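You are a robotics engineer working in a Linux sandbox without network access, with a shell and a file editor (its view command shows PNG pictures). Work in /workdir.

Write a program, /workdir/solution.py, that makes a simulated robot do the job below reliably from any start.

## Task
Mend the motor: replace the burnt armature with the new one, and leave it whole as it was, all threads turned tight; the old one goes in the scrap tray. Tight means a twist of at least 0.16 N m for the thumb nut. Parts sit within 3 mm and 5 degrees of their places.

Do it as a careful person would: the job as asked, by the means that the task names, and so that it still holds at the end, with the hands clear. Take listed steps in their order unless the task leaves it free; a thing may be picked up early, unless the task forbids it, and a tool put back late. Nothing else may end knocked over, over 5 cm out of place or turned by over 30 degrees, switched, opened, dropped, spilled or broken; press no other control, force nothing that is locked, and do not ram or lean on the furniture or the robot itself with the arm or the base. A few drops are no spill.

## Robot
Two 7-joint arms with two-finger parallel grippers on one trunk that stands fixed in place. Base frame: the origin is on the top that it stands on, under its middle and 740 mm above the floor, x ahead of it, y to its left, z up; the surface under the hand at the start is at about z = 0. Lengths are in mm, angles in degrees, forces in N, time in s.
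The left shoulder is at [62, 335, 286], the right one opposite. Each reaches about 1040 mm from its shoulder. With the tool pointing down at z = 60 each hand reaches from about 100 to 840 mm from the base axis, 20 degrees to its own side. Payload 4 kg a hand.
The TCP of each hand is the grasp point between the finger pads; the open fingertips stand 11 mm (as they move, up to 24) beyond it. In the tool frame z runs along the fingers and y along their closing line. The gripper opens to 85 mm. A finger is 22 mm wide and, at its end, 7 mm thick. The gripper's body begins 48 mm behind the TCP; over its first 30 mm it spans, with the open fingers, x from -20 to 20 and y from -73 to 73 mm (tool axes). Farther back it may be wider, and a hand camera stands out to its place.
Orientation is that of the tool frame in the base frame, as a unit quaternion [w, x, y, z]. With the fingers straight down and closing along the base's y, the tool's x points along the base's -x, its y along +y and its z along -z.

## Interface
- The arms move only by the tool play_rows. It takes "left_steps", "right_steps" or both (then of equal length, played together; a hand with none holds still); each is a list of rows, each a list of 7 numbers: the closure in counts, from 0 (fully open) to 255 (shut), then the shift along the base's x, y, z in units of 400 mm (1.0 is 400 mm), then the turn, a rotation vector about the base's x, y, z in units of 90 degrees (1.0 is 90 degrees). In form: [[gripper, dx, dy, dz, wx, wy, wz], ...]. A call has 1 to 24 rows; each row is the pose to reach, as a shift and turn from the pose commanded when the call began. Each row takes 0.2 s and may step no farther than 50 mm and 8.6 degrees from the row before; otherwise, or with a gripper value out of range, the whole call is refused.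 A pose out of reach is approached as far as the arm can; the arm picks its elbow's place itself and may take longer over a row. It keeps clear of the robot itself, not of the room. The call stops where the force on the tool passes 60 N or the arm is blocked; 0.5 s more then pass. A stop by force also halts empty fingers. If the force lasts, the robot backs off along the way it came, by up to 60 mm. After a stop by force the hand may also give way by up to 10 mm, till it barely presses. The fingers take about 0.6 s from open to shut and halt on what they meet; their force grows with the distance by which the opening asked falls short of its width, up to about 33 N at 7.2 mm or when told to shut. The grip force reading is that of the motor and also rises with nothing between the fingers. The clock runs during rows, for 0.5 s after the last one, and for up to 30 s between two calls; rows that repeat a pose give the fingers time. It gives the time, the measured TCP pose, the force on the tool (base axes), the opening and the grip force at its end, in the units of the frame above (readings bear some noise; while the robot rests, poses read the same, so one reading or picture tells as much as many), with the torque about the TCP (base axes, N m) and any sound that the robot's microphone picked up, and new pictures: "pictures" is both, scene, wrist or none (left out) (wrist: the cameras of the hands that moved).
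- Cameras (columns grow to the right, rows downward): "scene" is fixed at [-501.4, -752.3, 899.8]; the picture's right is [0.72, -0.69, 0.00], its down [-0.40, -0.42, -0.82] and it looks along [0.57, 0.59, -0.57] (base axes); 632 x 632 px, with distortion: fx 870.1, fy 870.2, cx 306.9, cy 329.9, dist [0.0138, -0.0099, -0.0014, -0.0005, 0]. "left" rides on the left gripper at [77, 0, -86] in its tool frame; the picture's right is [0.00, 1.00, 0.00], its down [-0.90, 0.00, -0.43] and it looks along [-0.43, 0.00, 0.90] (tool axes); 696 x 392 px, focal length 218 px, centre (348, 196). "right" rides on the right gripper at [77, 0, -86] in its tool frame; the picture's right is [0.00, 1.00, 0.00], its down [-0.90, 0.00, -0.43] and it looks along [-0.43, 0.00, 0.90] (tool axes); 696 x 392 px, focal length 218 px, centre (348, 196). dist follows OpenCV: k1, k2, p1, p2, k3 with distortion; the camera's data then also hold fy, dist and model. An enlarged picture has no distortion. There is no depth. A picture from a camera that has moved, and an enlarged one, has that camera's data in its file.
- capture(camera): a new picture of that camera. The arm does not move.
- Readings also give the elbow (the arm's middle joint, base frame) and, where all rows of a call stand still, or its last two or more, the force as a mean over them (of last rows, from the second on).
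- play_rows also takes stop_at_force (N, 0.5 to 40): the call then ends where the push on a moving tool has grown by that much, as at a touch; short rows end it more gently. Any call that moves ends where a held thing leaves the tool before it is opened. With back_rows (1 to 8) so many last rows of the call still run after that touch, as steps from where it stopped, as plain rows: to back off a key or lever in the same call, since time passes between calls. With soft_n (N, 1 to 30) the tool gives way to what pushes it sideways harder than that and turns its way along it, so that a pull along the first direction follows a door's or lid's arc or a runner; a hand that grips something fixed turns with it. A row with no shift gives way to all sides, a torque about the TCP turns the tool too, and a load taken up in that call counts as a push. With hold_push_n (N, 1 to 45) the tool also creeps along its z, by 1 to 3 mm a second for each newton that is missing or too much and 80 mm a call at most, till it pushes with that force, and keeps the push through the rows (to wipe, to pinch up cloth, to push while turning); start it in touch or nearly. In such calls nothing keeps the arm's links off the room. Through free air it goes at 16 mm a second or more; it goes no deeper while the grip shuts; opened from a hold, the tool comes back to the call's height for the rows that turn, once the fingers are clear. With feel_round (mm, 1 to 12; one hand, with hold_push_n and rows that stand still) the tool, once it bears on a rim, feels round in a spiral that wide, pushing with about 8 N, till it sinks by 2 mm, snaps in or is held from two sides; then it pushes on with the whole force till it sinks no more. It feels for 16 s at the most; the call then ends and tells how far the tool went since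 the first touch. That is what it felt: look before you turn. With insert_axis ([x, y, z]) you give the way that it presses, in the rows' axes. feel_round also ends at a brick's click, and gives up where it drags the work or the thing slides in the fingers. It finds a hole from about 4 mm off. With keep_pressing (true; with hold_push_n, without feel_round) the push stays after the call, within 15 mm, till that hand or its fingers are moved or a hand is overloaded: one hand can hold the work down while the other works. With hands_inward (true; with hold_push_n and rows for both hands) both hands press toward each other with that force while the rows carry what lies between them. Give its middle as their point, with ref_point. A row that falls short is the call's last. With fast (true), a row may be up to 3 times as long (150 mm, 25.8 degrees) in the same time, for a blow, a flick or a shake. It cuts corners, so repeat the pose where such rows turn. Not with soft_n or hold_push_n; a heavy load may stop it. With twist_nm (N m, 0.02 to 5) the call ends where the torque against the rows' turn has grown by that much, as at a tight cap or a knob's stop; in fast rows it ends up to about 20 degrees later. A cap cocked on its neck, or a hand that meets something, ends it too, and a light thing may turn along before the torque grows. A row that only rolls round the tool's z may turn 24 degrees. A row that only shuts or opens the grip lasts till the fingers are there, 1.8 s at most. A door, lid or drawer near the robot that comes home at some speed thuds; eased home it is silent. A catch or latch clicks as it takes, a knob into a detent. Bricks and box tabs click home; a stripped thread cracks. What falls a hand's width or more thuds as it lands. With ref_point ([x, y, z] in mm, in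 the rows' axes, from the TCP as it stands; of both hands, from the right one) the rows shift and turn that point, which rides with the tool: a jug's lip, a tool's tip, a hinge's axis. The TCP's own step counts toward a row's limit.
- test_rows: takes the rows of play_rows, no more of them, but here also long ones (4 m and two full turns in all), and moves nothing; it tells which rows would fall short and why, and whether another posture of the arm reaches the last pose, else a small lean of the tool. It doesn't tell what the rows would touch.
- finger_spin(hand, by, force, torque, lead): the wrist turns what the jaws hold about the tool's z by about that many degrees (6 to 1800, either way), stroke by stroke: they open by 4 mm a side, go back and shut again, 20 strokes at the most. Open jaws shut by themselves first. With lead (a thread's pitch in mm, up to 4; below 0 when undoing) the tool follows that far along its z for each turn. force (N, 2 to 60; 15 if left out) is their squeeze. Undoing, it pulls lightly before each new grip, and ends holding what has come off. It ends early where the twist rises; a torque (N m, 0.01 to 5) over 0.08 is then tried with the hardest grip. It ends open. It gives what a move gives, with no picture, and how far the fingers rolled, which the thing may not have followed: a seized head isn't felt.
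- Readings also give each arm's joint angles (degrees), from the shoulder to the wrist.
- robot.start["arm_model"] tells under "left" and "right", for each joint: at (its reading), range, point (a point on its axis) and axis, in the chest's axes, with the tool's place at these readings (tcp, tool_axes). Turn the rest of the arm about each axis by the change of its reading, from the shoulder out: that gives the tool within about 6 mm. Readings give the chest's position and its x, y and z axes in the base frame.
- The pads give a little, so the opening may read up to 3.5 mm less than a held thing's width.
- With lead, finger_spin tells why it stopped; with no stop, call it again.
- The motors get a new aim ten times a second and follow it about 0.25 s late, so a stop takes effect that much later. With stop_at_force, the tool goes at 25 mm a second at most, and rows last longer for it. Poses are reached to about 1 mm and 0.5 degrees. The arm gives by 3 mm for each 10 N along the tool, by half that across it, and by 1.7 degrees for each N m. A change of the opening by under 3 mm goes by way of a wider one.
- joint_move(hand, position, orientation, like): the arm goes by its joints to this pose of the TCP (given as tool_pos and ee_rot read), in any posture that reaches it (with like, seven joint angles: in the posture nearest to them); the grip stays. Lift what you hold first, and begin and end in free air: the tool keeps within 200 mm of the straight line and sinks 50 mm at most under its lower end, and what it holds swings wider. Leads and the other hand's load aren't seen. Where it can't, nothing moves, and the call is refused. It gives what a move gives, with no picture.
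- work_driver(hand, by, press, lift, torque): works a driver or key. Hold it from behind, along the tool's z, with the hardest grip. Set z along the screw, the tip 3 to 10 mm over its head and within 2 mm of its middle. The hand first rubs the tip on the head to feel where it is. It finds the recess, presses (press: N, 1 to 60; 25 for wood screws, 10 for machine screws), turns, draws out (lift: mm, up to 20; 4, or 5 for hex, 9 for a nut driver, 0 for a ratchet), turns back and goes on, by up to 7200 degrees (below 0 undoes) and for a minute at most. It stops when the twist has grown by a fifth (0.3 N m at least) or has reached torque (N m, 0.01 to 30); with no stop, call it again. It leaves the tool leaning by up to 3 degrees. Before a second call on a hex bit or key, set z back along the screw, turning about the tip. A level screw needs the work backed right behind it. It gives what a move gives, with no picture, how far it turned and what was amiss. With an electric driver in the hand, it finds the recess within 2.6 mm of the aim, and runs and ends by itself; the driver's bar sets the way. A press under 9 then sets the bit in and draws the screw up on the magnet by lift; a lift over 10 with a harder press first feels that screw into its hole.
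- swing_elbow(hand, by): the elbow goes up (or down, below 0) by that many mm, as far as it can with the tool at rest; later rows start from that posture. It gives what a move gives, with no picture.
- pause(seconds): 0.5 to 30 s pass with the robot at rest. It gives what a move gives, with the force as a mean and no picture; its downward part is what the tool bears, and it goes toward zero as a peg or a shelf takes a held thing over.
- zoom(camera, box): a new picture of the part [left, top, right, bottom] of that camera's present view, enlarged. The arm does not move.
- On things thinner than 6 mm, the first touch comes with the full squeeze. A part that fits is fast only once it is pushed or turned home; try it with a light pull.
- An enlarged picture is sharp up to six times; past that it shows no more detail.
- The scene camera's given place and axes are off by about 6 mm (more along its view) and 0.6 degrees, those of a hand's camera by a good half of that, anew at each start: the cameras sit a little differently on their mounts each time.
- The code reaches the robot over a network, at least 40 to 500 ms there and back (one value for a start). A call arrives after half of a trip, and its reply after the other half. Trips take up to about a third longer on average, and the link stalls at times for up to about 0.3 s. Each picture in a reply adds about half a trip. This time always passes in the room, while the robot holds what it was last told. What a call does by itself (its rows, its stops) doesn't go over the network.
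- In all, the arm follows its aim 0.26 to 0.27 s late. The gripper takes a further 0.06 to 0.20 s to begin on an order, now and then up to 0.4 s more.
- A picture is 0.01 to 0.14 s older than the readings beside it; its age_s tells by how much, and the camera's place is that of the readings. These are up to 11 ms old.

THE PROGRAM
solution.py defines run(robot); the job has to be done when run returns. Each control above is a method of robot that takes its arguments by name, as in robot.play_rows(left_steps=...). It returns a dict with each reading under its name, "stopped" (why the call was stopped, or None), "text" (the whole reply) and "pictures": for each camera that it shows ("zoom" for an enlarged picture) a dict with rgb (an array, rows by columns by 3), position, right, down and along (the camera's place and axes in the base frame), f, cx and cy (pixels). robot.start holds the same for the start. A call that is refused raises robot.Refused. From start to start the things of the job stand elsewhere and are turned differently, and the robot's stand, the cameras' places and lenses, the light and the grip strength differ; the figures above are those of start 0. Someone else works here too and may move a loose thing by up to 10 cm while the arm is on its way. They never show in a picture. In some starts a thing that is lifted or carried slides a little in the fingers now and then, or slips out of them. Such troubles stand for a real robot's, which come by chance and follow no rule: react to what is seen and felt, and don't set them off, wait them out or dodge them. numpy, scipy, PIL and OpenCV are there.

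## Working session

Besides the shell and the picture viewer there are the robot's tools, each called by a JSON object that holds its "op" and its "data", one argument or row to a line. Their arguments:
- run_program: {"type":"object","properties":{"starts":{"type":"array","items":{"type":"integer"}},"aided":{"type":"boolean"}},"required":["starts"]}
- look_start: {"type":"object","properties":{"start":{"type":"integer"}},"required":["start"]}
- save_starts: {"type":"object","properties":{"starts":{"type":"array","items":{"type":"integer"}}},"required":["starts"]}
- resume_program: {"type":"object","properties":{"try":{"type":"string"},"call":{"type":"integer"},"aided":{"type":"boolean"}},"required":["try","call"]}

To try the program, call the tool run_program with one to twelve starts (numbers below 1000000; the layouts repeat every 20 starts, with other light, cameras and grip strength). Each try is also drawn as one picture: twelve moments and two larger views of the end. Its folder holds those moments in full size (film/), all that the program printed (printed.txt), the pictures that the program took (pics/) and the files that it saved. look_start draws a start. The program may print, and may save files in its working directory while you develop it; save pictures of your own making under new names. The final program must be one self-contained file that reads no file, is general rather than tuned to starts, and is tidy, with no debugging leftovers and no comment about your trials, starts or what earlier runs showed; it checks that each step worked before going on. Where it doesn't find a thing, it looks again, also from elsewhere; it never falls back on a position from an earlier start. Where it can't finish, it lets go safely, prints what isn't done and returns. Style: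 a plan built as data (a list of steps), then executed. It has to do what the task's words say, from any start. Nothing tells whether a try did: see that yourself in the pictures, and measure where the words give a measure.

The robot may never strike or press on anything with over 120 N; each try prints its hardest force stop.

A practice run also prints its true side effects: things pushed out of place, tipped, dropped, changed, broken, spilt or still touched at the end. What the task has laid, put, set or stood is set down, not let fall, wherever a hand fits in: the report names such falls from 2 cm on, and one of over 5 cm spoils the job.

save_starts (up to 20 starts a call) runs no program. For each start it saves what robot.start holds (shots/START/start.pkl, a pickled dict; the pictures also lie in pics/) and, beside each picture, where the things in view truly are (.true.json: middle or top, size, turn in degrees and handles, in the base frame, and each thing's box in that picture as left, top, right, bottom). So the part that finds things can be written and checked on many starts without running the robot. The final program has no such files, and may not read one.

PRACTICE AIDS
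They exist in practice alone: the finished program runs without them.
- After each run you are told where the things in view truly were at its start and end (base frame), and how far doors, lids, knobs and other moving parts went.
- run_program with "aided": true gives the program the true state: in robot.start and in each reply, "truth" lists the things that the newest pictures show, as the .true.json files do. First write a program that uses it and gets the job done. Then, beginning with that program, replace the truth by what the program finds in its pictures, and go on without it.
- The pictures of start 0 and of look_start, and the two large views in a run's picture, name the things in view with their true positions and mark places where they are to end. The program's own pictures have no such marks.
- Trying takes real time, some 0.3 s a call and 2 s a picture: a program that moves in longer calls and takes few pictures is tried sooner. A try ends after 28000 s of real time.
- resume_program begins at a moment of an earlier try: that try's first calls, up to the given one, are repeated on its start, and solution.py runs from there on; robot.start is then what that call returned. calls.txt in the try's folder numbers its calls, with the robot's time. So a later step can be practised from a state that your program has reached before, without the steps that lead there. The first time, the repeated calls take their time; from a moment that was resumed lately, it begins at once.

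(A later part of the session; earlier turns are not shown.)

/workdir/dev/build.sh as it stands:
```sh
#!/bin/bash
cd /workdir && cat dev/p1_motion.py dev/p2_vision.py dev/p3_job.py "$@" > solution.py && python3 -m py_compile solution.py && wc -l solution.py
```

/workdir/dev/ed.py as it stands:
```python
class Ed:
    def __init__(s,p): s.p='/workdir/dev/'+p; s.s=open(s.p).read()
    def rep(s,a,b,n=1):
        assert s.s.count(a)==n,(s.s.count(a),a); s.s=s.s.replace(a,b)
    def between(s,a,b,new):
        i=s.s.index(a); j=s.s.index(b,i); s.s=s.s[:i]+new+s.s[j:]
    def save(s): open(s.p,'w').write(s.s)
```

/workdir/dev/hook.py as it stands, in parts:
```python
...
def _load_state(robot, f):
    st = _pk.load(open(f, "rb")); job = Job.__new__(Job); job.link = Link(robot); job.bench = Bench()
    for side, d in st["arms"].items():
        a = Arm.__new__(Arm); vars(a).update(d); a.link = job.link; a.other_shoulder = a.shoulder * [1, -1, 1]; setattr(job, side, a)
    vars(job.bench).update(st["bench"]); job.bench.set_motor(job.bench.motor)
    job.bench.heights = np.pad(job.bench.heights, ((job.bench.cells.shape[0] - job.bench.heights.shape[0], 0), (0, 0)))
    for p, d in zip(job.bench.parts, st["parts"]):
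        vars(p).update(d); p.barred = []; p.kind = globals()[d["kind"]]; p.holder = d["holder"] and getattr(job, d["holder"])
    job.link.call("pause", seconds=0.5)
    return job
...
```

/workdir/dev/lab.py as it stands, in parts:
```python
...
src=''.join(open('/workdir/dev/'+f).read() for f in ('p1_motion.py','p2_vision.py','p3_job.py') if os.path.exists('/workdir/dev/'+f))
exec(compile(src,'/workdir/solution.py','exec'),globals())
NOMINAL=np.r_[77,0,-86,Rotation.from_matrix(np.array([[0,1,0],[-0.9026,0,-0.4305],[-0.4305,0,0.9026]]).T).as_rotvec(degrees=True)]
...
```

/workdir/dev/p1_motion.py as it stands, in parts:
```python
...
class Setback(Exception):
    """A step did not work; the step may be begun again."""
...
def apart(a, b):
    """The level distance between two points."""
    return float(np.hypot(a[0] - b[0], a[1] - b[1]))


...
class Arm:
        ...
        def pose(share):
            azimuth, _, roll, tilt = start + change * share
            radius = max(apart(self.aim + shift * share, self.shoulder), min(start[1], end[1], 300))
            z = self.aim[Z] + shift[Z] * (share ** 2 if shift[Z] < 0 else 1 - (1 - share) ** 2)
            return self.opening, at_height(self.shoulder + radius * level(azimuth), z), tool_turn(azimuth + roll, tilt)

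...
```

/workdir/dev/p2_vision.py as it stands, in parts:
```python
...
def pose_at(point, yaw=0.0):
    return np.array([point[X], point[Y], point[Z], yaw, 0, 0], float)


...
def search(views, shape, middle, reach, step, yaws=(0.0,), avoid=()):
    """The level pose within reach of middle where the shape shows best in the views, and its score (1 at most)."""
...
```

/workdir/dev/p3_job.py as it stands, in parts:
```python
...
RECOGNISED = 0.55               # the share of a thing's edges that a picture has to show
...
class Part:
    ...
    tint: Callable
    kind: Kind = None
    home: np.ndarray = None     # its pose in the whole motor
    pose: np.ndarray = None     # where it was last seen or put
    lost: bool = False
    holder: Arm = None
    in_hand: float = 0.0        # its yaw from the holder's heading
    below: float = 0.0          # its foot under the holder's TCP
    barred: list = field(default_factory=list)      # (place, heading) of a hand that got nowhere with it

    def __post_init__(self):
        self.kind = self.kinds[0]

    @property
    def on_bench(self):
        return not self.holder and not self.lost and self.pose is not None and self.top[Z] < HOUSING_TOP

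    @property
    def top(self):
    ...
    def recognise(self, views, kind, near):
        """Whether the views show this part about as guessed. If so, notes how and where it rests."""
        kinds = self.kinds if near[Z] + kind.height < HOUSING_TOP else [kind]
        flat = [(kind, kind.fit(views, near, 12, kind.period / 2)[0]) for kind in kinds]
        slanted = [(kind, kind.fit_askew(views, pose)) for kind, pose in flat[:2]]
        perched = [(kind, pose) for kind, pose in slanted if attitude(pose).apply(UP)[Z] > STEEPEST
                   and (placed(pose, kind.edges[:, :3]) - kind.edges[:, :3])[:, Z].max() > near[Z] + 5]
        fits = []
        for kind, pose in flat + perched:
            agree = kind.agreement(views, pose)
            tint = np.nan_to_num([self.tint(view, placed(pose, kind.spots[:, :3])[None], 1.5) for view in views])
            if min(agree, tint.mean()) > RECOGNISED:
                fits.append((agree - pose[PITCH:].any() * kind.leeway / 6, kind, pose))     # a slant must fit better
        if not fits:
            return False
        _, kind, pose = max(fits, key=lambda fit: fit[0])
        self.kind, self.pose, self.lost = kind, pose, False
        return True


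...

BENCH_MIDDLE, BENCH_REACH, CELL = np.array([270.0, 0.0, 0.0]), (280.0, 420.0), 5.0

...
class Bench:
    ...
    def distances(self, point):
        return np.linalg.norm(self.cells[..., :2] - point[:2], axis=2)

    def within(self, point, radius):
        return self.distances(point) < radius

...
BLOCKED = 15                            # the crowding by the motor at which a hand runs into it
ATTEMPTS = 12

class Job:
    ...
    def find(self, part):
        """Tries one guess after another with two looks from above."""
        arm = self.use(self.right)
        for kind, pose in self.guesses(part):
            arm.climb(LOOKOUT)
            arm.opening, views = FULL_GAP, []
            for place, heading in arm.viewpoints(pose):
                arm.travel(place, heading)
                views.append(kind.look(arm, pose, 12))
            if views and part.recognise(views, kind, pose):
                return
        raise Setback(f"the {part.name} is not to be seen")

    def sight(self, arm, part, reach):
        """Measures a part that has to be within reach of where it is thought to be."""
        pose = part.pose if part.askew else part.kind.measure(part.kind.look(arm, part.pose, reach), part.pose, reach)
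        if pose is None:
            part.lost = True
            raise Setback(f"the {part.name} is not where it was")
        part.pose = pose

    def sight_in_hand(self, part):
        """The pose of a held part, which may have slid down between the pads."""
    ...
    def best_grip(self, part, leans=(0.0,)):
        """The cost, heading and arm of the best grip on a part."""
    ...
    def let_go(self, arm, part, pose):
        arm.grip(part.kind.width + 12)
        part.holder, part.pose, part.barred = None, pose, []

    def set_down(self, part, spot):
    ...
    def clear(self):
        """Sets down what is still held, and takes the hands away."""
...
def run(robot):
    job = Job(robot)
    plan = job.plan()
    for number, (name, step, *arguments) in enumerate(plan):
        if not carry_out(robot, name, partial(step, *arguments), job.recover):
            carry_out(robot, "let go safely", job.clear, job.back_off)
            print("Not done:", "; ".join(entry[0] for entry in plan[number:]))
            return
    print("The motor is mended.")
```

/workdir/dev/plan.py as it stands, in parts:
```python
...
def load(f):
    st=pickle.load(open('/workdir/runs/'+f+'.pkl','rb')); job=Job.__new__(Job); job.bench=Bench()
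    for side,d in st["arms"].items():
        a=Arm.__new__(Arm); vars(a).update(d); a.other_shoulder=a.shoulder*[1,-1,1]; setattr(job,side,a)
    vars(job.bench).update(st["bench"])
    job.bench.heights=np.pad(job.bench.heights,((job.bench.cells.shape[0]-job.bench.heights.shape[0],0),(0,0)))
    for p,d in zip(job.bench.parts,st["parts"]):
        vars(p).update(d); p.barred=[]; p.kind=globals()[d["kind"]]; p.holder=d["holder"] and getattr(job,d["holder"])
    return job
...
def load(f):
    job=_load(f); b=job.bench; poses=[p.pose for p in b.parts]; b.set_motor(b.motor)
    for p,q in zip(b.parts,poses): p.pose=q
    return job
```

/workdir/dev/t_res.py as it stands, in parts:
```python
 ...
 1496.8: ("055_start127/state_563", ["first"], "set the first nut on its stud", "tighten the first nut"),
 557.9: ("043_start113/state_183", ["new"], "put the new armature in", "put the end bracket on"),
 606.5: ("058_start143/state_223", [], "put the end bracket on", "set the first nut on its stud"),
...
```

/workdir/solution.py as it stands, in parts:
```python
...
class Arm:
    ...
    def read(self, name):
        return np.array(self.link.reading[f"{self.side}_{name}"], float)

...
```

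View /workdir/pics/b060.png

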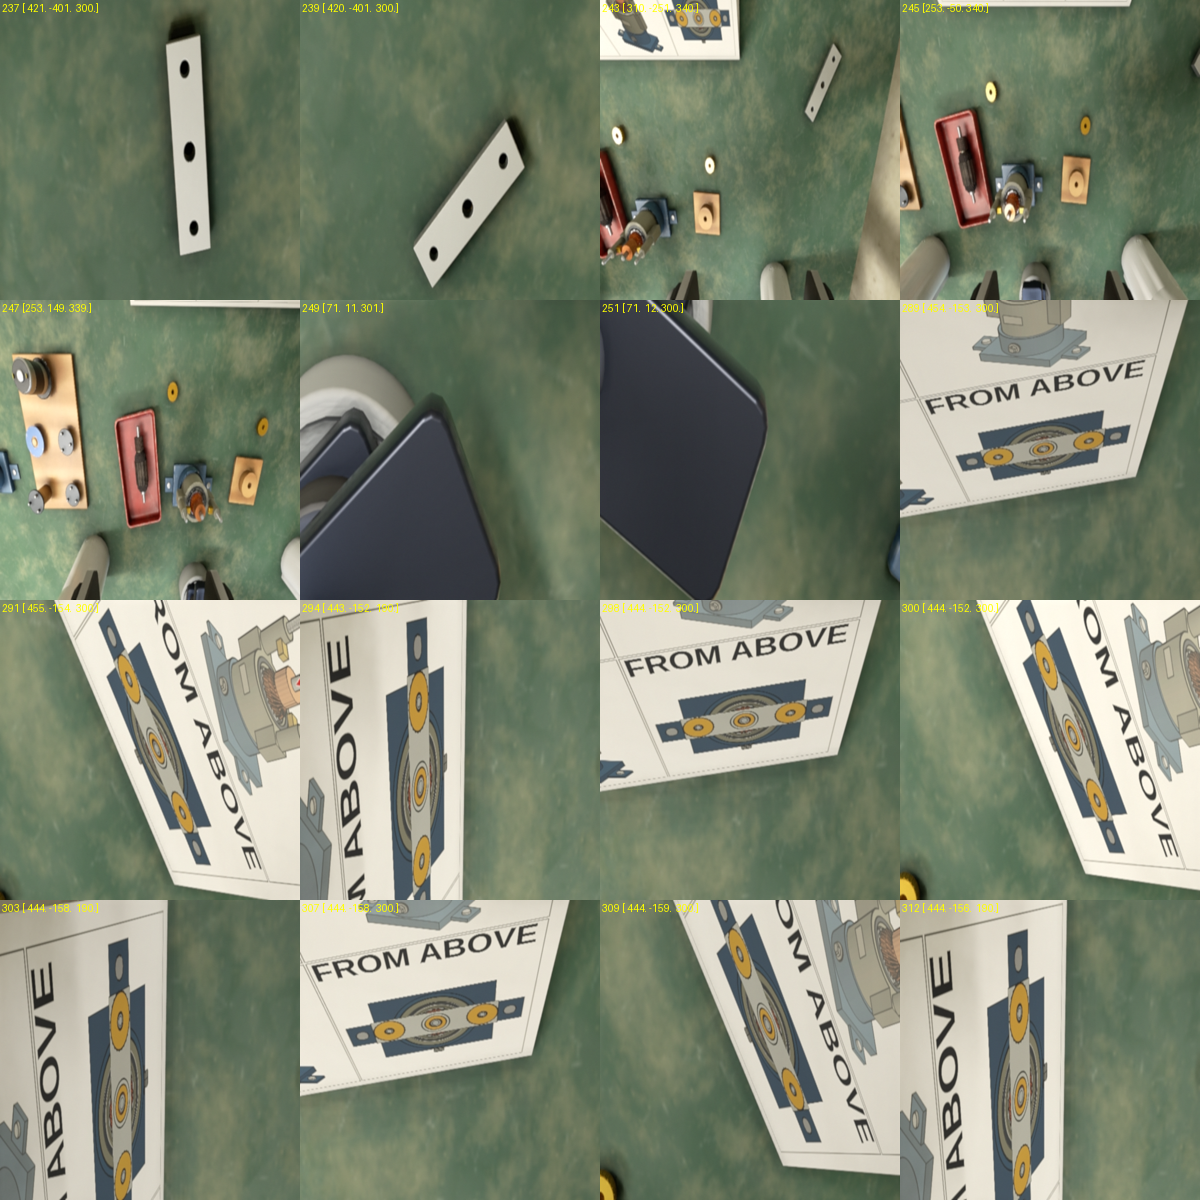

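```bash
cd /workdir; cat > /tmp/hts.py <<'E'
import sys; sys.path.insert(0,'/workdir/dev')
from plan import *
import re,glob
def prof(f,x,y):
    job=load(f); b=job.bench
    i,j=np.unravel_index(b.distances(np.array([x,y])).argmin(),b.heights.shape)
    sl=np.minimum(b.heights,15+2*CELL*distance_transform_edt(b.heights>1))
    print(f,(x,y),b.heights[i-8:i+9,j].astype(int),'min r8',b.heights[b.within(np.array([x,y]),8)].min(), 'sloped',int(sl[i,j]))
prof('058_start143/state_223',444,-156)
prof('058_start143/state_223',444,0)
prof('049_start117/state_255',410.5,-1.3)
prof('055_start131/state_481',352.5,-86.5)
prof('043_start115/state_391',269.6,34)
prof('058_start143/state_223',234,-22)
prof('058_start143/state_223',115,-124)
E
python3 /tmp/hts.py; grep -h -B12 "found end bracket BRACKET_ON_SIDE" runs/0[45]*/log.txt | grep "agree BRACKET_ON_SIDE" | cut -c1-120; echo; grep -h -B12 "found end bracket BRACKET_ON_END" runs/0[45]*/log.txt | grep "agree BRACKET_ON_END" | cut -c1-120
```

```text
058_start143/state_223 (444, -156) [  0   0   0   0   0   0 260 260 260 260 260 260 260 260 260 260 260] min r8 260.0 sloped 45
058_start143/state_223 (444, 0) [  0   0   0   0   0   0 260 260 260 260 260 260 260 260 260 260 260] min r8 260.0 sloped 45
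049_start117/state_255 (410.5, -1.3) [  0   0   0   0   0   0 100 120 120   0 260 260 260 260 260 260 260] min r8 0.0 sloped 25
055_start131/state_481 (352.5, -86.5) [  0   0   0   0   0   0   0  40  40  40  40  20 200 200 220 220 260] min r8 20.0 sloped 35
043_start115/state_391 (269.6, 34) [40 40 40 40 40 40 40  0  0 40 60  0  1  1  1  1  1] min r8 0.0 sloped 0
058_start143/state_223 (234, -22) [  1   1   1   1   1 100 100  80  80  80  60  60  40   0   0   0   0] min r8 60.0 sloped 35
058_start143/state_223 (115, -124) [0 0 0 0 0 0 0 0 0 0 0 0 0 0 0 0 0] min r8 0.0 sloped 0
  36 1008.2    > agree BRACKET_ON_SIDE [274.1, 14.5, 0.0, -50.1, 0.0, 0.0] 0.95
 321  754.2    > agree BRACKET_ON_SIDE [331.3, 157.7, 0.0, -108.6, 0.0, 0.0] 0.86

  74 1089.8    > agree BRACKET_ON_END [329.3, -150.4, 0.0, 3.9, 0.0, 0.0] 0.98
  97  956.7    > agree BRACKET_ON_END [338.5, -239.7, 0.0, -73.6, 0.0, 0.0] 1.0
 184 1189.0    > agree BRACKET_ON_END [332.2, -63.4, 0.0, 105.4, 0.0, 0.0] 1.0
  83 1008.6    > agree BRACKET_ON_END [343.2, -250.7, 0.0, -74.4, 0.0, 0.0] 0.99
 359  831.7    > agree BRACKET_ON_END [348.7, -387.5, 0.0, 19.1, 0.0, 0.0] 1.0
```

```bash
cd /workdir && python3 - <<'E'
import sys; sys.path.insert(0,'dev')
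from ed import Ed
e=Ed('p3_job.py')
e.rep('''    barred: list = field(default_factory=list)      # (place, heading) of a hand that got nowhere with it
''','''    barred: list = field(default_factory=list)      # (place, heading) of a hand that got nowhere with it
    missed: list = field(default_factory=list)      # places on the bench where a close look did not find it
''')
e.rep('''            if min(agree, tint.mean()) > RECOGNISED:
''','''            if min(agree, tint.mean()) > RECOGNISED and sum(apart(pose, place) < 20 for place in self.missed) < 2:
''')
e.rep('''                return
        raise Setback(f"the {part.name} is not to be seen")
''','''                return
        part.missed.clear()
        raise Setback(f"the {part.name} is not to be seen")
''')
e.rep('''        if pose is None:
            part.lost = True
            raise Setback(f"the {part.name} is not where it was")
''','''        if pose is None:
            if part.on_bench:
                part.missed.append(part.pose)
            part.lost = True
            raise Setback(f"the {part.name} is not where it was")
''')
e.rep('''        part.holder, part.pose, part.barred = None, pose, []
''','''        part.holder, part.pose, part.barred, part.missed = None, pose, [], []
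''')
e.rep('np.array([270.0, 0.0, 0.0]), (280.0, 420.0), 5.0','np.array([270.0, -30.0, 0.0]), (280.0, 450.0), 5.0')
e.rep('ATTEMPTS = 12','ATTEMPTS = 18')
e.save()
for f in ('hook.py','plan.py'):
    e=Ed(f); e.s=e.s.replace('job.bench.heights.shape[0], 0), (0, 0))','job.bench.heights.shape[0], 0), (job.bench.cells.shape[1] - job.bench.heights.shape[1], 0))').replace('job.bench.heights.shape[0],0),(0,0))','job.bench.heights.shape[0],0),(job.bench.cells.shape[1]-job.bench.heights.shape[1],0))'); e.save()
e=Ed('t_res.py')
e.rep(''' 557.9: (''',''' 1314.2: ("058_start143/state_223", ["bracket"], "put the end bracket on", "set the first nut on its stud"),
 557.9: (''')
e.rep('''    plan = job.plan()''','''    if abs(t - 1314.2) < 2: b.bracket.pose = pose_at([420, -400, 0], -69)
    plan = job.plan()''')
e.save()
E
grep -n "1314.2" runs/060_start143/calls.txt; dev/build.sh dev/hook.py dev/t_res.py; awk 'length>120' dev/p?_[mvj]*.py
```

```text
455:455 1314.2 s play_rows
1588 solution.py
```

{"op": "resume_program", "data": {
  "try": "060_start143",
  "call": 455,
  "aided": false
}}

```text
start 143: the program ran to its end; ended at 1759 s after 181 calls; force stops 0; side effects: none; picture: runs/061_start143/film.png
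truly, at the start (base frame, mm): new armature middle [115.0, -124.0, 59.0], turned -126.0 degrees; end bracket middle [200.0, 40.0, 129.0], turned -90.0 degrees; thumb nut middle [200.0, 76.0, 139.0], turned -90.0 degrees; thumb nut middle [200.0, 4.0, 139.0], turned -90.0 degrees; burnt armature middle [200.0, 40.0, 75.0], turned -90.0 degrees; scrap tray top [223.0, 179.0, 4.0], turned -82.0 degrees; motor leaflet middle [528.0, -16.0, 133.0], turned -90.0 degrees; drill motor middle [350.0, 405.0, 53.0], turned 90.0 degrees; wooden armature block middle [210.0, -115.0, 14.0], turned -90.0 degrees; planet carrier middle [270.0, 365.0, 28.0], turned 140.0 degrees; scrap tray middle [223.0, 179.0, 14.0], turned -82.0 degrees; thrust washer middle [270.0, 445.0, 27.0], turned 90.0 degrees; planet carrier middle [190.0, 365.0, 28.0], turned 115.0 degrees; wooden parts board middle [270.0, 405.0, 28.0], turned -90.0 degrees; output spindle middle [190.0, 445.0, 43.0], turned 90.0 degrees
truly, at the end (base frame, mm): new armature middle [200.0, 40.0, 75.0], turned -126.0 degrees; end bracket middle [200.0, 40.0, 129.0], turned -90.0 degrees; thumb nut middle [335.0, 96.0, 7.0], turned 43.0 degrees; thumb nut middle [290.0, -140.0, 7.0], turned -34.0 degrees; burnt armature middle [234.0, 175.0, 21.0], turned 98.0 degrees; scrap tray top [223.0, 179.0, 4.0], turned -82.0 degrees; scrap tray middle [223.0, 179.0, 14.0], turned -82.0 degrees; wooden armature block middle [207.0, -121.0, 14.0], turned -94.0 degrees; motor leaflet middle [528.0, -10.0, 133.0], turned -90.0 degrees; drill motor middle [350.0, 405.0, 53.0], turned 90.0 degrees; gearbox leaflet middle [548.0, 580.0, 133.0], turned -90.0 degrees; planet carrier middle [190.0, 365.0, 28.0], turned 115.0 degrees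; planet carrier middle [270.0, 365.0, 28.0], turned 140.0 degrees; thrust washer middle [270.0, 445.0, 27.0], turned 90.0 degrees; wooden parts board middle [270.0, 405.0, 28.0], turned -90.0 degrees; output spindle middle [190.0, 445.0, 43.0], turned 90.0 degrees
put the end bracket on: the end bracket is not where it was
put the end bracket on: what the right hand held has slipped out
put the end bracket on True
```

```bash
cd /workdir; grep -E "found|push |!! seat|== (roll_over|lay_aside|set_down)" runs/061_start143/log.txt | cut -c1-150; python3 - <<'E'
import re
for l in open('/workdir/runs/061_start143/log.txt'):
    m=re.search(r'play_ .*?(\[[^]]*\]) F \[([^]]*)\]',l)
    if m:
        F=[float(v) for v in m.group(2).split(',')]
        if sum(v*v for v in F)>4 or 'stopped' in l: print(l[:14],m.group(1),F,l.split('] ')[-1][:60].strip())
E
```

```text
  20 1375.6    found end bracket BRACKET_FLIPPED [311.1, 21.2, 0.0, -80.6, 0.0, 0.0]
  20 1375.6 == roll_over ['end bracket']
  26 1389.6 !! seat Setback('the end bracket is not where it was')
  44 1453.3    found end bracket BRACKET_FLIPPED [367.0, 8.4, 0.0, -80.5, 0.0, 0.0]
  44 1453.3 == roll_over ['end bracket']
  57 1475.6 == lay_aside ['end bracket']
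  61 1485.1 == set_down ['end bracket', '']
  74 1513.0 !! seat Setback('what the right hand held has slipped out')
  94 1578.8    found end bracket BRACKET_FLIPPED [327.5, -384.7, 0.0, -243.8, 0.0, 0.0]
  94 1578.8 == roll_over ['end bracket']
 110 1605.8 == lay_aside ['end bracket']
 114 1614.5 == set_down ['end bracket', '']
 136 1666.0    found end bracket BRACKET_ON_END [324.1, -41.9, 0.0, 271.6, 0.0, 0.0]
 136 1666.0 == roll_over ['end bracket']
 155 1711.7    found end bracket BRACKET [324.9, -39.4, 0.0, 272.0, 0.0, 0.0]
  63 1491.0    [344.9, -384.1, 26.5] [-0.1, -0.4, 0.6] stopped in row 16 (right hand): the force on the tool change
  74 1513.0    [347.3, -391.7, 110.3] [0.3, -0.2, 0.1] stopped in row 1 (right hand): the held thing left the tool;
 116 1620.3    [324.7, -49.8, 26.8] [-0.2, -0.3, -0.1] stopped in row 15 (right hand): the force on the tool change
 128 1650.2    [325.1, -59.3, 57.2] [0.0, -0.6, -0.3] stopped in row 23 (right hand): the force on the tool change
 147 1697.5    [325.3, -51.8, 23.7] [-0.5, -0.8, -0.2] stopped in row 12 (right hand): the force on the tool change
 178 1756.1    [199.5, 39.9, 147.1] [0.4, -0.9, -0.1] stopped in row 10 (right hand): the force on the tool change
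```

```bash
cd /workdir && f() { awk -v a=$2 -v b=$3 '$1>=a && $1<=b' runs/$1/log.txt | sed -E 's/ T \[[^]]*\]//' | grep -E "play|== (roll|shut)|refine" | cut -c1-190; }; f 061_start143 64 74; echo; f 061_start143 117 129; echo; for r in 043_start114 051_start117 053_start117 054_start119 055_start127 031_start73; do echo $r; awk '/roll_over \[.end bracket/{f=1} f&&/== shut_on/{c=3} c>0&&/play_/{print; c--} /STEP set/{f=0}' runs/$r/log.txt | sed -E 's/ T \[[^]]*\]//; s/ F \[[^]]*\]//' | grep -B1 -A1 -E " (109|110|111)\.[0-9]\] gap" | cut -c1-140 | head -8; done
```

```text
  64 1492.3     play_ r 1  [344.9, -384.1, 26.5] F [-0.1, -0.1, 0.1] gap 38.2 0.0 J [-15.0, 32.0, -5.0, 136.0, 12.0, 13.0, -72.0]  ['hardest press of base, trunk or arm so far: 70 N', 'stops
  65 1494.4     play_ r 7  [344.8, -385.3, 190.2] F [-0.1, -0.6, 0.2] gap 38.2 0.1 J [-22.0, 7.0, -12.0, 123.0, 2.0, 50.0, -62.0]  ['hardest press of base, trunk or arm so far: 70 N', 'stops
  66 1495.6     play_ r 2  [345.7, -384.5, 190.4] F [-0.2, 0.5, -0.1] gap 42.2 0.2 J [-22.0, 8.0, -12.0, 123.0, 2.0, 50.0, -62.0]  ['hardest press of base, trunk or arm so far: 70 N', 'stops
  68 1496.8     play_ r 1  [345.6, -384.6, 190.4] F [0.1, 0.3, 0.2] gap 42.2 0.0 J [-22.0, 8.0, -12.0, 123.0, 2.0, 50.0, -62.0]  ['hardest press of base, trunk or arm so far: 70 N', 'stops s
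  69 1498.9     play_ r 7  [347.2, -392.2, 189.7] F [-0.6, 0.2, 0.3] gap 42.2 0.0 J [-44.0, 31.0, -12.0, 105.0, -18.0, 78.0, -30.0]  ['hardest press of base, trunk or arm so far: 70 N', 'sto
  70 1504.6     play_ r 24 {'stop_at_force': 6.0} [347.6, -391.9, 94.3] F [0.3, -0.3, 0.6] gap 42.2 0.0 J [-42.0, 42.0, -10.0, 109.0, -18.0, 64.0, -25.0]  ['hardest press of base, trunk or a
  71 1508.7     play_ r 17 {'stop_at_force': 6.0} [347.6, -391.7, 26.6] F [-0.1, 0.3, -0.5] gap 42.2 0.0 J [-42.0, 50.0, -10.0, 109.0, -19.0, 55.0, -22.0]  ['hardest press of base, trunk or 
  71 1508.7 == shut_on ['right', 'end bracket']
  72 1510.6     play_ r 1  [347.5, -391.8, 26.8] F [-0.3, -0.7, 0.6] gap 26.2 34.1 J [-42.0, 50.0, -10.0, 109.0, -19.0, 55.0, -22.0]  ['hardest press of base, trunk or arm so far: 70 N', 'st
  73 1512.1     play_ r 4  [347.3, -392.2, 110.9] F [0.6, -0.7, 0.5] gap 0.1 26.9 J [-43.0, 39.0, -11.0, 109.0, -18.0, 66.0, -26.0]  ['hardest press of base, trunk or arm so far: 70 N', 'sto
  74 1513.0     play_ r 15  [347.3, -391.7, 110.3] F [0.3, -0.2, 0.1] gap 0.1 26.7 J [-43.0, 39.0, -11.0, 109.0, -18.0, 66.0, -26.0] stopped in row 1 (right hand): the held thing left the to

 117 1621.4     play_ r 1  [324.7, -49.7, 26.8] F [0.5, 0.1, 0.0] gap 38.2 0.0 J [31.0, 40.0, -22.0, 118.0, 30.0, 28.0, 16.0]  ['hardest press of base, trunk or arm so far: 70 N', 'stops so 
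 118 1623.6     play_ r 7  [324.1, -50.5, 190.6] F [0.5, -0.4, -0.3] gap 38.2 0.1 J [20.0, 22.0, -35.0, 107.0, 15.0, 55.0, 30.0]  ['hardest press of base, trunk or arm so far: 70 N', 'stops 
 119 1624.7     play_ r 2  [324.0, -50.4, 190.2] F [-0.1, -0.5, -0.5] gap 42.4 0.0 J [20.0, 22.0, -35.0, 107.0, 15.0, 55.0, 29.0]  ['hardest press of base, trunk or arm so far: 70 N', 'stops
 121 1626.0     play_ r 1  [324.8, -49.6, 190.4] F [0.8, 0.7, -0.1] gap 42.4 0.1 J [20.0, 22.0, -35.0, 107.0, 15.0, 56.0, 29.0]  ['hardest press of base, trunk or arm so far: 70 N', 'stops s
 122 1628.1     play_ r 7  [324.8, -41.0, 190.2] F [-0.3, 0.3, 1.7] gap 42.4 0.2 J [49.0, 45.0, -24.0, 79.0, 29.0, 99.0, 13.0]  ['hardest press of base, trunk or arm so far: 70 N', 'stops so
 123 1633.7     play_ r 24 {'stop_at_force': 6.0} [324.1, -41.2, 93.6] F [-0.3, 0.1, 0.0] gap 42.4 0.0 J [50.0, 54.0, -22.0, 83.0, 31.0, 88.0, 9.0]  ['hardest press of base, trunk or arm so 
 124 1637.8     play_ r 17 {'stop_at_force': 6.0} [324.0, -41.4, 26.1] F [0.1, -0.4, -0.5] gap 42.4 0.1 J [51.0, 60.0, -20.0, 83.0, 33.0, 81.0, 6.0]  ['hardest press of base, trunk or arm so
 124 1637.8 == shut_on ['right', 'end bracket']
 125 1639.7     play_ r 1  [323.9, -41.3, 26.3] F [-0.1, 0.4, -0.4] gap 26.1 34.0 J [51.0, 60.0, -20.0, 83.0, 33.0, 81.0, 6.0]  ['hardest press of base, trunk or arm so far: 70 N', 'stops so
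 126 1641.2     play_ r 4  [323.2, -41.2, 110.5] F [0.8, 0.0, -1.1] gap 26.1 33.5 J [49.0, 52.0, -24.0, 82.0, 32.0, 90.0, 9.0]  ['hardest press of base, trunk or arm so far: 70 N', 'stops so
 127 1644.9     play_ r 15  [324.5, -59.2, 109.8] F [-1.3, -0.1, -1.0] gap 26.1 34.1 J [-34.0, 58.0, -61.0, 138.0, 31.0, -3.0, 53.0]  ['hardest press of base, trunk or arm so far: 70 N', 'st
 128 1650.2     play_ r 24 {'stop_at_force': 3.0} [325.1, -59.3, 57.2] F [0.0, -0.6, -0.3] gap 26.1 33.8 J [-28.0, 64.0, -50.0, 138.0, 34.0, -11.0, 58.0] stopped in row 23 (right hand): the 
 129 1651.8     play_ r 1  [325.2, -59.7, 57.0] F [0.0, -0.3, 0.3] gap 38.6 0.1 J [-28.0, 64.0, -50.0, 138.0, 34.0, -11.0, 58.0]  ['hardest press of base, trunk or arm so far: 70 N', 'stops 

043_start114
 297  704.8     play_ r 1  [312.0, -104.9, 25.3] gap 25.9 36.9 J [-38.0, 73.0, -53.0, 131.0, 22.0, 10.0, 87.0]  
 298  706.2     play_ r 4  [312.7, -105.1, 110.1] gap 25.9 37.0 J [-44.0, 63.0, -66.0, 132.0, 15.0, 19.0, 82.0]  
 299  710.0     play_ r 16  [308.4, -87.1, 110.3] gap 25.9 36.6 J [54.0, 45.0, -18.0, 98.0, 34.0, 78.0, 14.0]  
 315  743.0     play_ r 1  [315.3, -112.8, 57.1] gap 26.0 36.6 J [-35.0, 61.0, -46.0, 131.0, -31.0, 17.0, 137.0]  
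 316  744.2     play_ r 3  [314.7, -112.5, 110.9] gap 26.0 36.9 J [-36.0, 50.0, -48.0, 131.0, -34.0, 25.0, 134.0]  
 317  747.8     play_ r 15  [310.5, -94.8, 110.4] gap 26.0 36.9 J [71.0, 42.0, 9.0, 100.0, 20.0, 70.0, 29.0]  
 339  786.6     play_ r 1  [311.8, -103.9, 24.5] gap 25.9 37.0 J [41.0, 35.0, -1.0, 127.0, 2.0, 18.0, 59.0]  
051_start117
  86  933.3     play_ r 1  [337.1, -239.6, 26.6] gap 26.0 37.7 J [71.0, 55.0, 20.0, 119.0, 30.0, 46.0, -156.0]  
  87  934.8     play_ r 4  [336.3, -239.2, 109.9] gap 26.0 38.0 J [72.0, 42.0, 22.0, 120.0, 30.0, 56.0, -150.0]  
  88  938.5     play_ r 15  [343.0, -256.7, 109.7] gap 26.0 37.7 J [-41.0, 38.0, -30.0, 122.0, -23.0, 47.0, -42.0]  
 104  976.7     play_ r 1  [335.7, -231.2, 57.1] gap 26.0 37.4 J [40.0, 44.0, -18.0, 122.0, 52.0, 59.0, 5.0]  
 105  978.0     play_ r 3  [335.9, -231.9, 109.4] gap 26.6 0.5 J [38.0, 36.0, -21.0, 122.0, 46.0, 64.0, 13.0]  
 106  981.7     play_ r 15  [340.6, -249.7, 110.5] gap 25.9 37.2 J [-61.0, 60.0, -59.0, 119.0, 5.0, 47.0, 111.0]  
 143 1085.1     play_ r 1  [332.5, -216.0, 25.3] gap 26.3 37.6 J [17.0, 33.0, -7.0, 134.0, 17.0, 14.0, -113.0]  
053_start117
 173 1164.6     play_ r 1  [333.2, -65.7, 25.4] gap 26.1 37.2 J [-29.0, 70.0, -51.0, 125.0, -5.0, 11.0, 110.0]  
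 174 1166.1     play_ r 4  [331.7, -65.0, 110.5] gap 26.1 38.0 J [-32.0, 57.0, -58.0, 126.0, -12.0, 20.0, 106.0]  
 175 1169.8     play_ r 15  [327.8, -47.5, 111.3] gap 26.1 37.6 J [66.0, 46.0, 0.0, 90.0, 25.0, 77.0, 27.0]  
 191 1206.5     play_ r 1  [334.9, -73.8, 57.6] gap 26.4 37.3 J [-17.0, 53.0, -30.0, 127.0, -60.0, 29.0, 160.0]  
 192 1207.8     play_ r 3  [333.9, -72.8, 111.6] gap 26.4 37.4 J [-16.0, 43.0, -29.0, 127.0, -56.0, 37.0, 150.0]  
 193 1211.7     play_ r 16  [329.2, -55.7, 111.0] gap 26.4 37.5 J [79.0, 47.0, 23.0, 92.0, 12.0, 72.0, 40.0]  
 214 1253.9     play_ r 1  [333.0, -65.4, 24.9] gap 26.0 38.3 J [50.0, 37.0, 8.0, 120.0, -11.0, 24.0, 72.0]  
054_start119
  72  985.1     play_ r 1  [340.9, -246.4, 24.9] gap 25.9 33.3 J [68.0, 55.0, 18.0, 119.0, 32.0, 46.0, -158.0]  
  73  986.6     play_ r 4  [342.5, -248.0, 109.5] gap 25.9 33.1 J [68.0, 42.0, 20.0, 120.0, 32.0, 56.0, -151.0]  
  74  990.5     play_ r 16  [347.8, -265.5, 109.1] gap 25.9 32.6 J [-40.0, 38.0, -27.0, 121.0, -24.0, 48.0, -40.0]  
  90 1026.4     play_ r 1  [341.8, -242.1, 57.5] gap 26.1 32.9 J [38.0, 44.0, -17.0, 123.0, 52.0, 58.0, 6.0]  
  91 1027.7     play_ r 3  [342.2, -242.3, 110.6] gap 26.1 32.8 J [36.0, 36.0, -20.0, 122.0, 47.0, 64.0, 14.0]  
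  92 1031.5     play_ r 16  [347.0, -259.6, 110.2] gap 26.1 33.2 J [-61.0, 59.0, -58.0, 117.0, 4.0, 49.0, 113.0]  
 113 1077.2     play_ r 1  [343.0, -250.0, 25.0] gap 26.0 32.9 J [2.0, 34.0, -18.0, 134.0, 37.0, 16.0, -127.0]  
055_start127
031_start73
 121  647.2     play_ r 1  [130.7, -37.1, 111.8] gap 22.9 41.7 J [54.0, 21.0, -29.0, 128.0, 19.0, 34.0, -96.0]  
 122  649.3     play_ r 7  [130.0, -37.1, 274.9] gap 22.9 41.6 J [44.0, 3.0, -34.0, 111.0, 2.0, 67.0, -78.0]  
--
 170  744.2     play_ r 1  [304.9, -159.4, 25.4] gap 34.9 41.0 J [-49.0, 70.0, -48.0, 137.0, -6.0, 5.0, 119.0]  
 171  745.7     play_ r 4  [304.3, -158.9, 110.1] gap 34.9 41.1 J [-54.0, 56.0, -58.0, 138.0, -14.0, 16.0, 115.0]  
 172  749.4     play_ r 15  [303.9, -141.0, 110.5] gap 34.9 41.3 J [58.0, 40.0, -2.0, 105.0, 24.0, 71.0, 19.0]  
 206  813.6     play_ r 1  [332.8, -219.2, 31.1] gap 34.0 41.1 J [9.0, 33.0, -17.0, 134.0, 32.0, 17.0, 58.0]  
--
```

```bash
cd /workdir; grep -l "hardest press" runs/*/log.txt; for f in $(grep -l "hardest press" runs/*/log.txt); do echo "== $f"; grep -B3 -m1 "hardest press" $f | sed -E 's/ T \[[^]]*\]//' | cut -c1-420; done | tail -70
```

```text
runs/061_start143/log.txt
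== runs/061_start143/log.txt
   1 1314.7     pause r 0  [423.1, -409.1, 111.0] F [-0.5, 0.2, 0.5] gap 0.1 27.2 J [-48.0, 49.0, -27.0, 92.0, -8.0, 72.0, -41.0]  ['hardest press of base, trunk or arm so far: 70 N', 'stops so far: 4']
```

```bash
cd /workdir; dev/build.sh && python3 - <<'E'
import ast,re,collections
src=open('/workdir/solution.py').read(); t=ast.parse(src)
words=collections.Counter(re.findall(r'[A-Za-z_]\w*',re.sub(r'#.*|"""[\s\S]*?"""','',src)))
names=set()
for n in ast.walk(t):
    if isinstance(n,(ast.FunctionDef,ast.ClassDef)): names.add(n.name)
    elif isinstance(n,ast.alias): names.add(n.asname or n.name)
    elif isinstance(n,ast.Name) and isinstance(n.ctx,ast.Store): names.add(n.id)
    elif isinstance(n,ast.Attribute) and isinstance(n.ctx,ast.Store): names.add(n.attr)
    elif isinstance(n,ast.arg): names.add(n.arg)
print('once:',[n for n in names if words[n]<2])
for f in ast.walk(t):
    if isinstance(f,ast.FunctionDef):
        st={n.id for n in ast.walk(f) if isinstance(n,ast.Name) and isinstance(n.ctx,ast.Store)}|{a.arg for a in f.args.args}
        ld={n.id for n in ast.walk(f) if isinstance(n,ast.Name) and isinstance(n.ctx,ast.Load)}
        u=st-ld-{'_','self'}
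        if u: print(f.name,u)
print(max(len(l) for l in src.split('\n')), [w for w in ('truth','open(','pickle','start ','trial','debug') if w in src])
E
grep -nE "start |trial" solution.py | head -20; grep -n "SHAFT_RADIUS\|hoop(\|pitched(" solution.py | head
```

```text
1471 solution.py
once: ['ROLL', '__post_init__']
120 ['start ', 'trial']
212:        return self.play([(self.opening, start + (point - start) * share,
229:        """Goes to a pose with a soft start and end: round the shoulder where need be, rising early and sinking late."""
234:            azimuth, _, roll, tilt = start + change * share
276:        start = self.roll(self.aim, self.heading)
509:        trial = pose.copy()
510:        trial[free] = values
511:        return trial
515:        start = pose[free]
545:    values = least_squares(lambda trial: np.append(weights * misses(trial), MOUNT_STIFFNESS * (trial[:6] - given)),
557:NUT_LOOSE = 138.5       # the foot of a nut that rests on the start of the thread
1236:        """Puts a part into its place in the motor; a nut comes to rest on the start of its thread."""
1355:        start = tipping_point(tip, heading, lean, lean)
1359:            arm.go(start + lift * UP)
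337:def hoop(radius, x, z):
358:def pitched(edges, angle):
561:SHAFT_RADIUS, CORE_RADIUS = 4.0, 17.5
628:            start, _ = search(views, Shape(pitched(self.edges, pitch)), pose[:3] + lift * UP, (14, 14), 1.0, yaws)
646:NUT_ON_RIM = Kind(np.vstack([mirrored(hoop(11.7, 4.8, 12), X), hoop(7.3, 8.8, 12),
749:    rims = [(PINCH, SHAFT_RADIUS, SHAFT_RADIUS),
750:            (PINCH - CORE_END, CORE_RADIUS, SHAFT_RADIUS + np.hypot(CORE_END, CORE_RADIUS - SHAFT_RADIUS))]
```

```bash
cd /workdir && cat > /tmp/chk.py <<'E'
import sys; sys.path.insert(0,'/workdir/dev')
from plan import *
import glob,re
# normal-flow check of the changed planners on the saved states of run 058
for s in range(132,144):
    log=open(f'/workdir/runs/058_start{s}/log.txt').read(); out=[]
    for step,name in (('put the burnt armature in the tray','burnt'),('put the new armature in','new'),('put the end bracket on','bracket'),('set the first nut on its stud','first'),('set the second nut on its stud','second')):
        n=int(re.search(r'(\d+) +[\d.]+ #### STEP '+step,log).group(1)); job=load(f'058_start{s}/state_{n}')
        p=[q for q in job.bench.parts if name in q.name][0]; c,h,a=job.best_grip(p)
        out.append(f"{name} {p.pose[:2].round().astype(int)} {c:.1f} {a and a.side[0]}")
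    print(s,' | '.join(out))
E
python3 /tmp/chk.py
```

```text
132 burnt [200 -60] 7.9 r | new [ 265 -119] 0.1 r | bracket [335   6] 0.0 r | first [315  96] 0.1 r | second [ 350 -216] 0.0 r
133 burnt [200 -60] 8.0 r | new [131 -37] 0.2 r | bracket [344 -95] 0.0 r | first [ 349 -185] 0.1 r | second [ 351 -240] 0.1 r
134 burnt [200 -10] 7.9 r | new [294   8] 0.1 r | bracket [ 325 -180] 0.0 r | first [320 185] 0.1 r | second [ 345 -270] 0.0 r
135 burnt [200  40] 7.9 r | new [ 307 -123] 0.0 r | bracket [275 191] 0.0 r | first [ 340 -251] 0.1 r | second [ 349 -305] 0.2 r
136 burnt [200 -60] 7.9 r | new [ 102 -130] 1.0 l | bracket [ 335 -126] 0.0 r | first [305  45] 0.0 r | second [295 100] 0.3 r
137 burnt [200  40] 7.9 r | new [121 -12] 0.2 r | bracket [320 -49] 0.0 r | first [ 289 -139] 0.1 r | second [ 345 -140] 0.0 r
138 burnt [200 -60] 7.9 r | new [ 290 -125] 0.0 r | bracket [ 349 -310] 0.0 r | first [ 242 -119] inf None | second [255 165] 1.1 r
139 burnt [200  40] 7.9 r | new [ 141 -110] 0.0 r | bracket [ 325 -155] 0.0 r | first [305 -65] 0.0 r | second [ 340 -245] 0.0 r
140 burnt [200 -60] 7.9 r | new [ 124 -171] 1.0 l | bracket [ 320 -135] 0.0 r | first [310  40] 0.2 r | second [331 140] 0.0 r
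141 burnt [200 -60] 7.9 r | new [ 227 -288] 1.0 l | bracket [ 326 -135] 0.0 r | first [349  65] 0.2 r | second [335 126] 0.1 r
142 burnt [200  40] 7.9 r | new [ 190 -196] 1.0 l | bracket [320 -49] 0.0 r | first [340  75] 0.0 r | second [ 306 -140] 0.1 r
143 burnt [200  40] 7.9 r | new [ 115 -124] 1.0 l | bracket [234 -22] inf None | first [ 290 -140] 0.1 r | second [335  96] 0.1 r
```

```bash
cd /workdir && cp solution.py dev/sol_062.py; tail -25 solution.py
```

```text
        ]


def carry_out(robot, name, action, mend):
    """Tries a step till it works, mending in between. Tells whether it did."""
    for attempt in range(ATTEMPTS):
        try:
            if attempt:
                mend()
            action()
            return True
        except (Setback, robot.Refused) as trouble:
            print(f"{name}: {trouble}")
    return False


def run(robot):
    job = Job(robot)
    plan = job.plan()
    for number, (name, step, *arguments) in enumerate(plan):
        if not carry_out(robot, name, partial(step, *arguments), job.recover):
            carry_out(robot, "let go safely", job.clear, job.back_off)
            print("Not done:", "; ".join(entry[0] for entry in plan[number:]))
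            return
    print("The motor is mended.")
```

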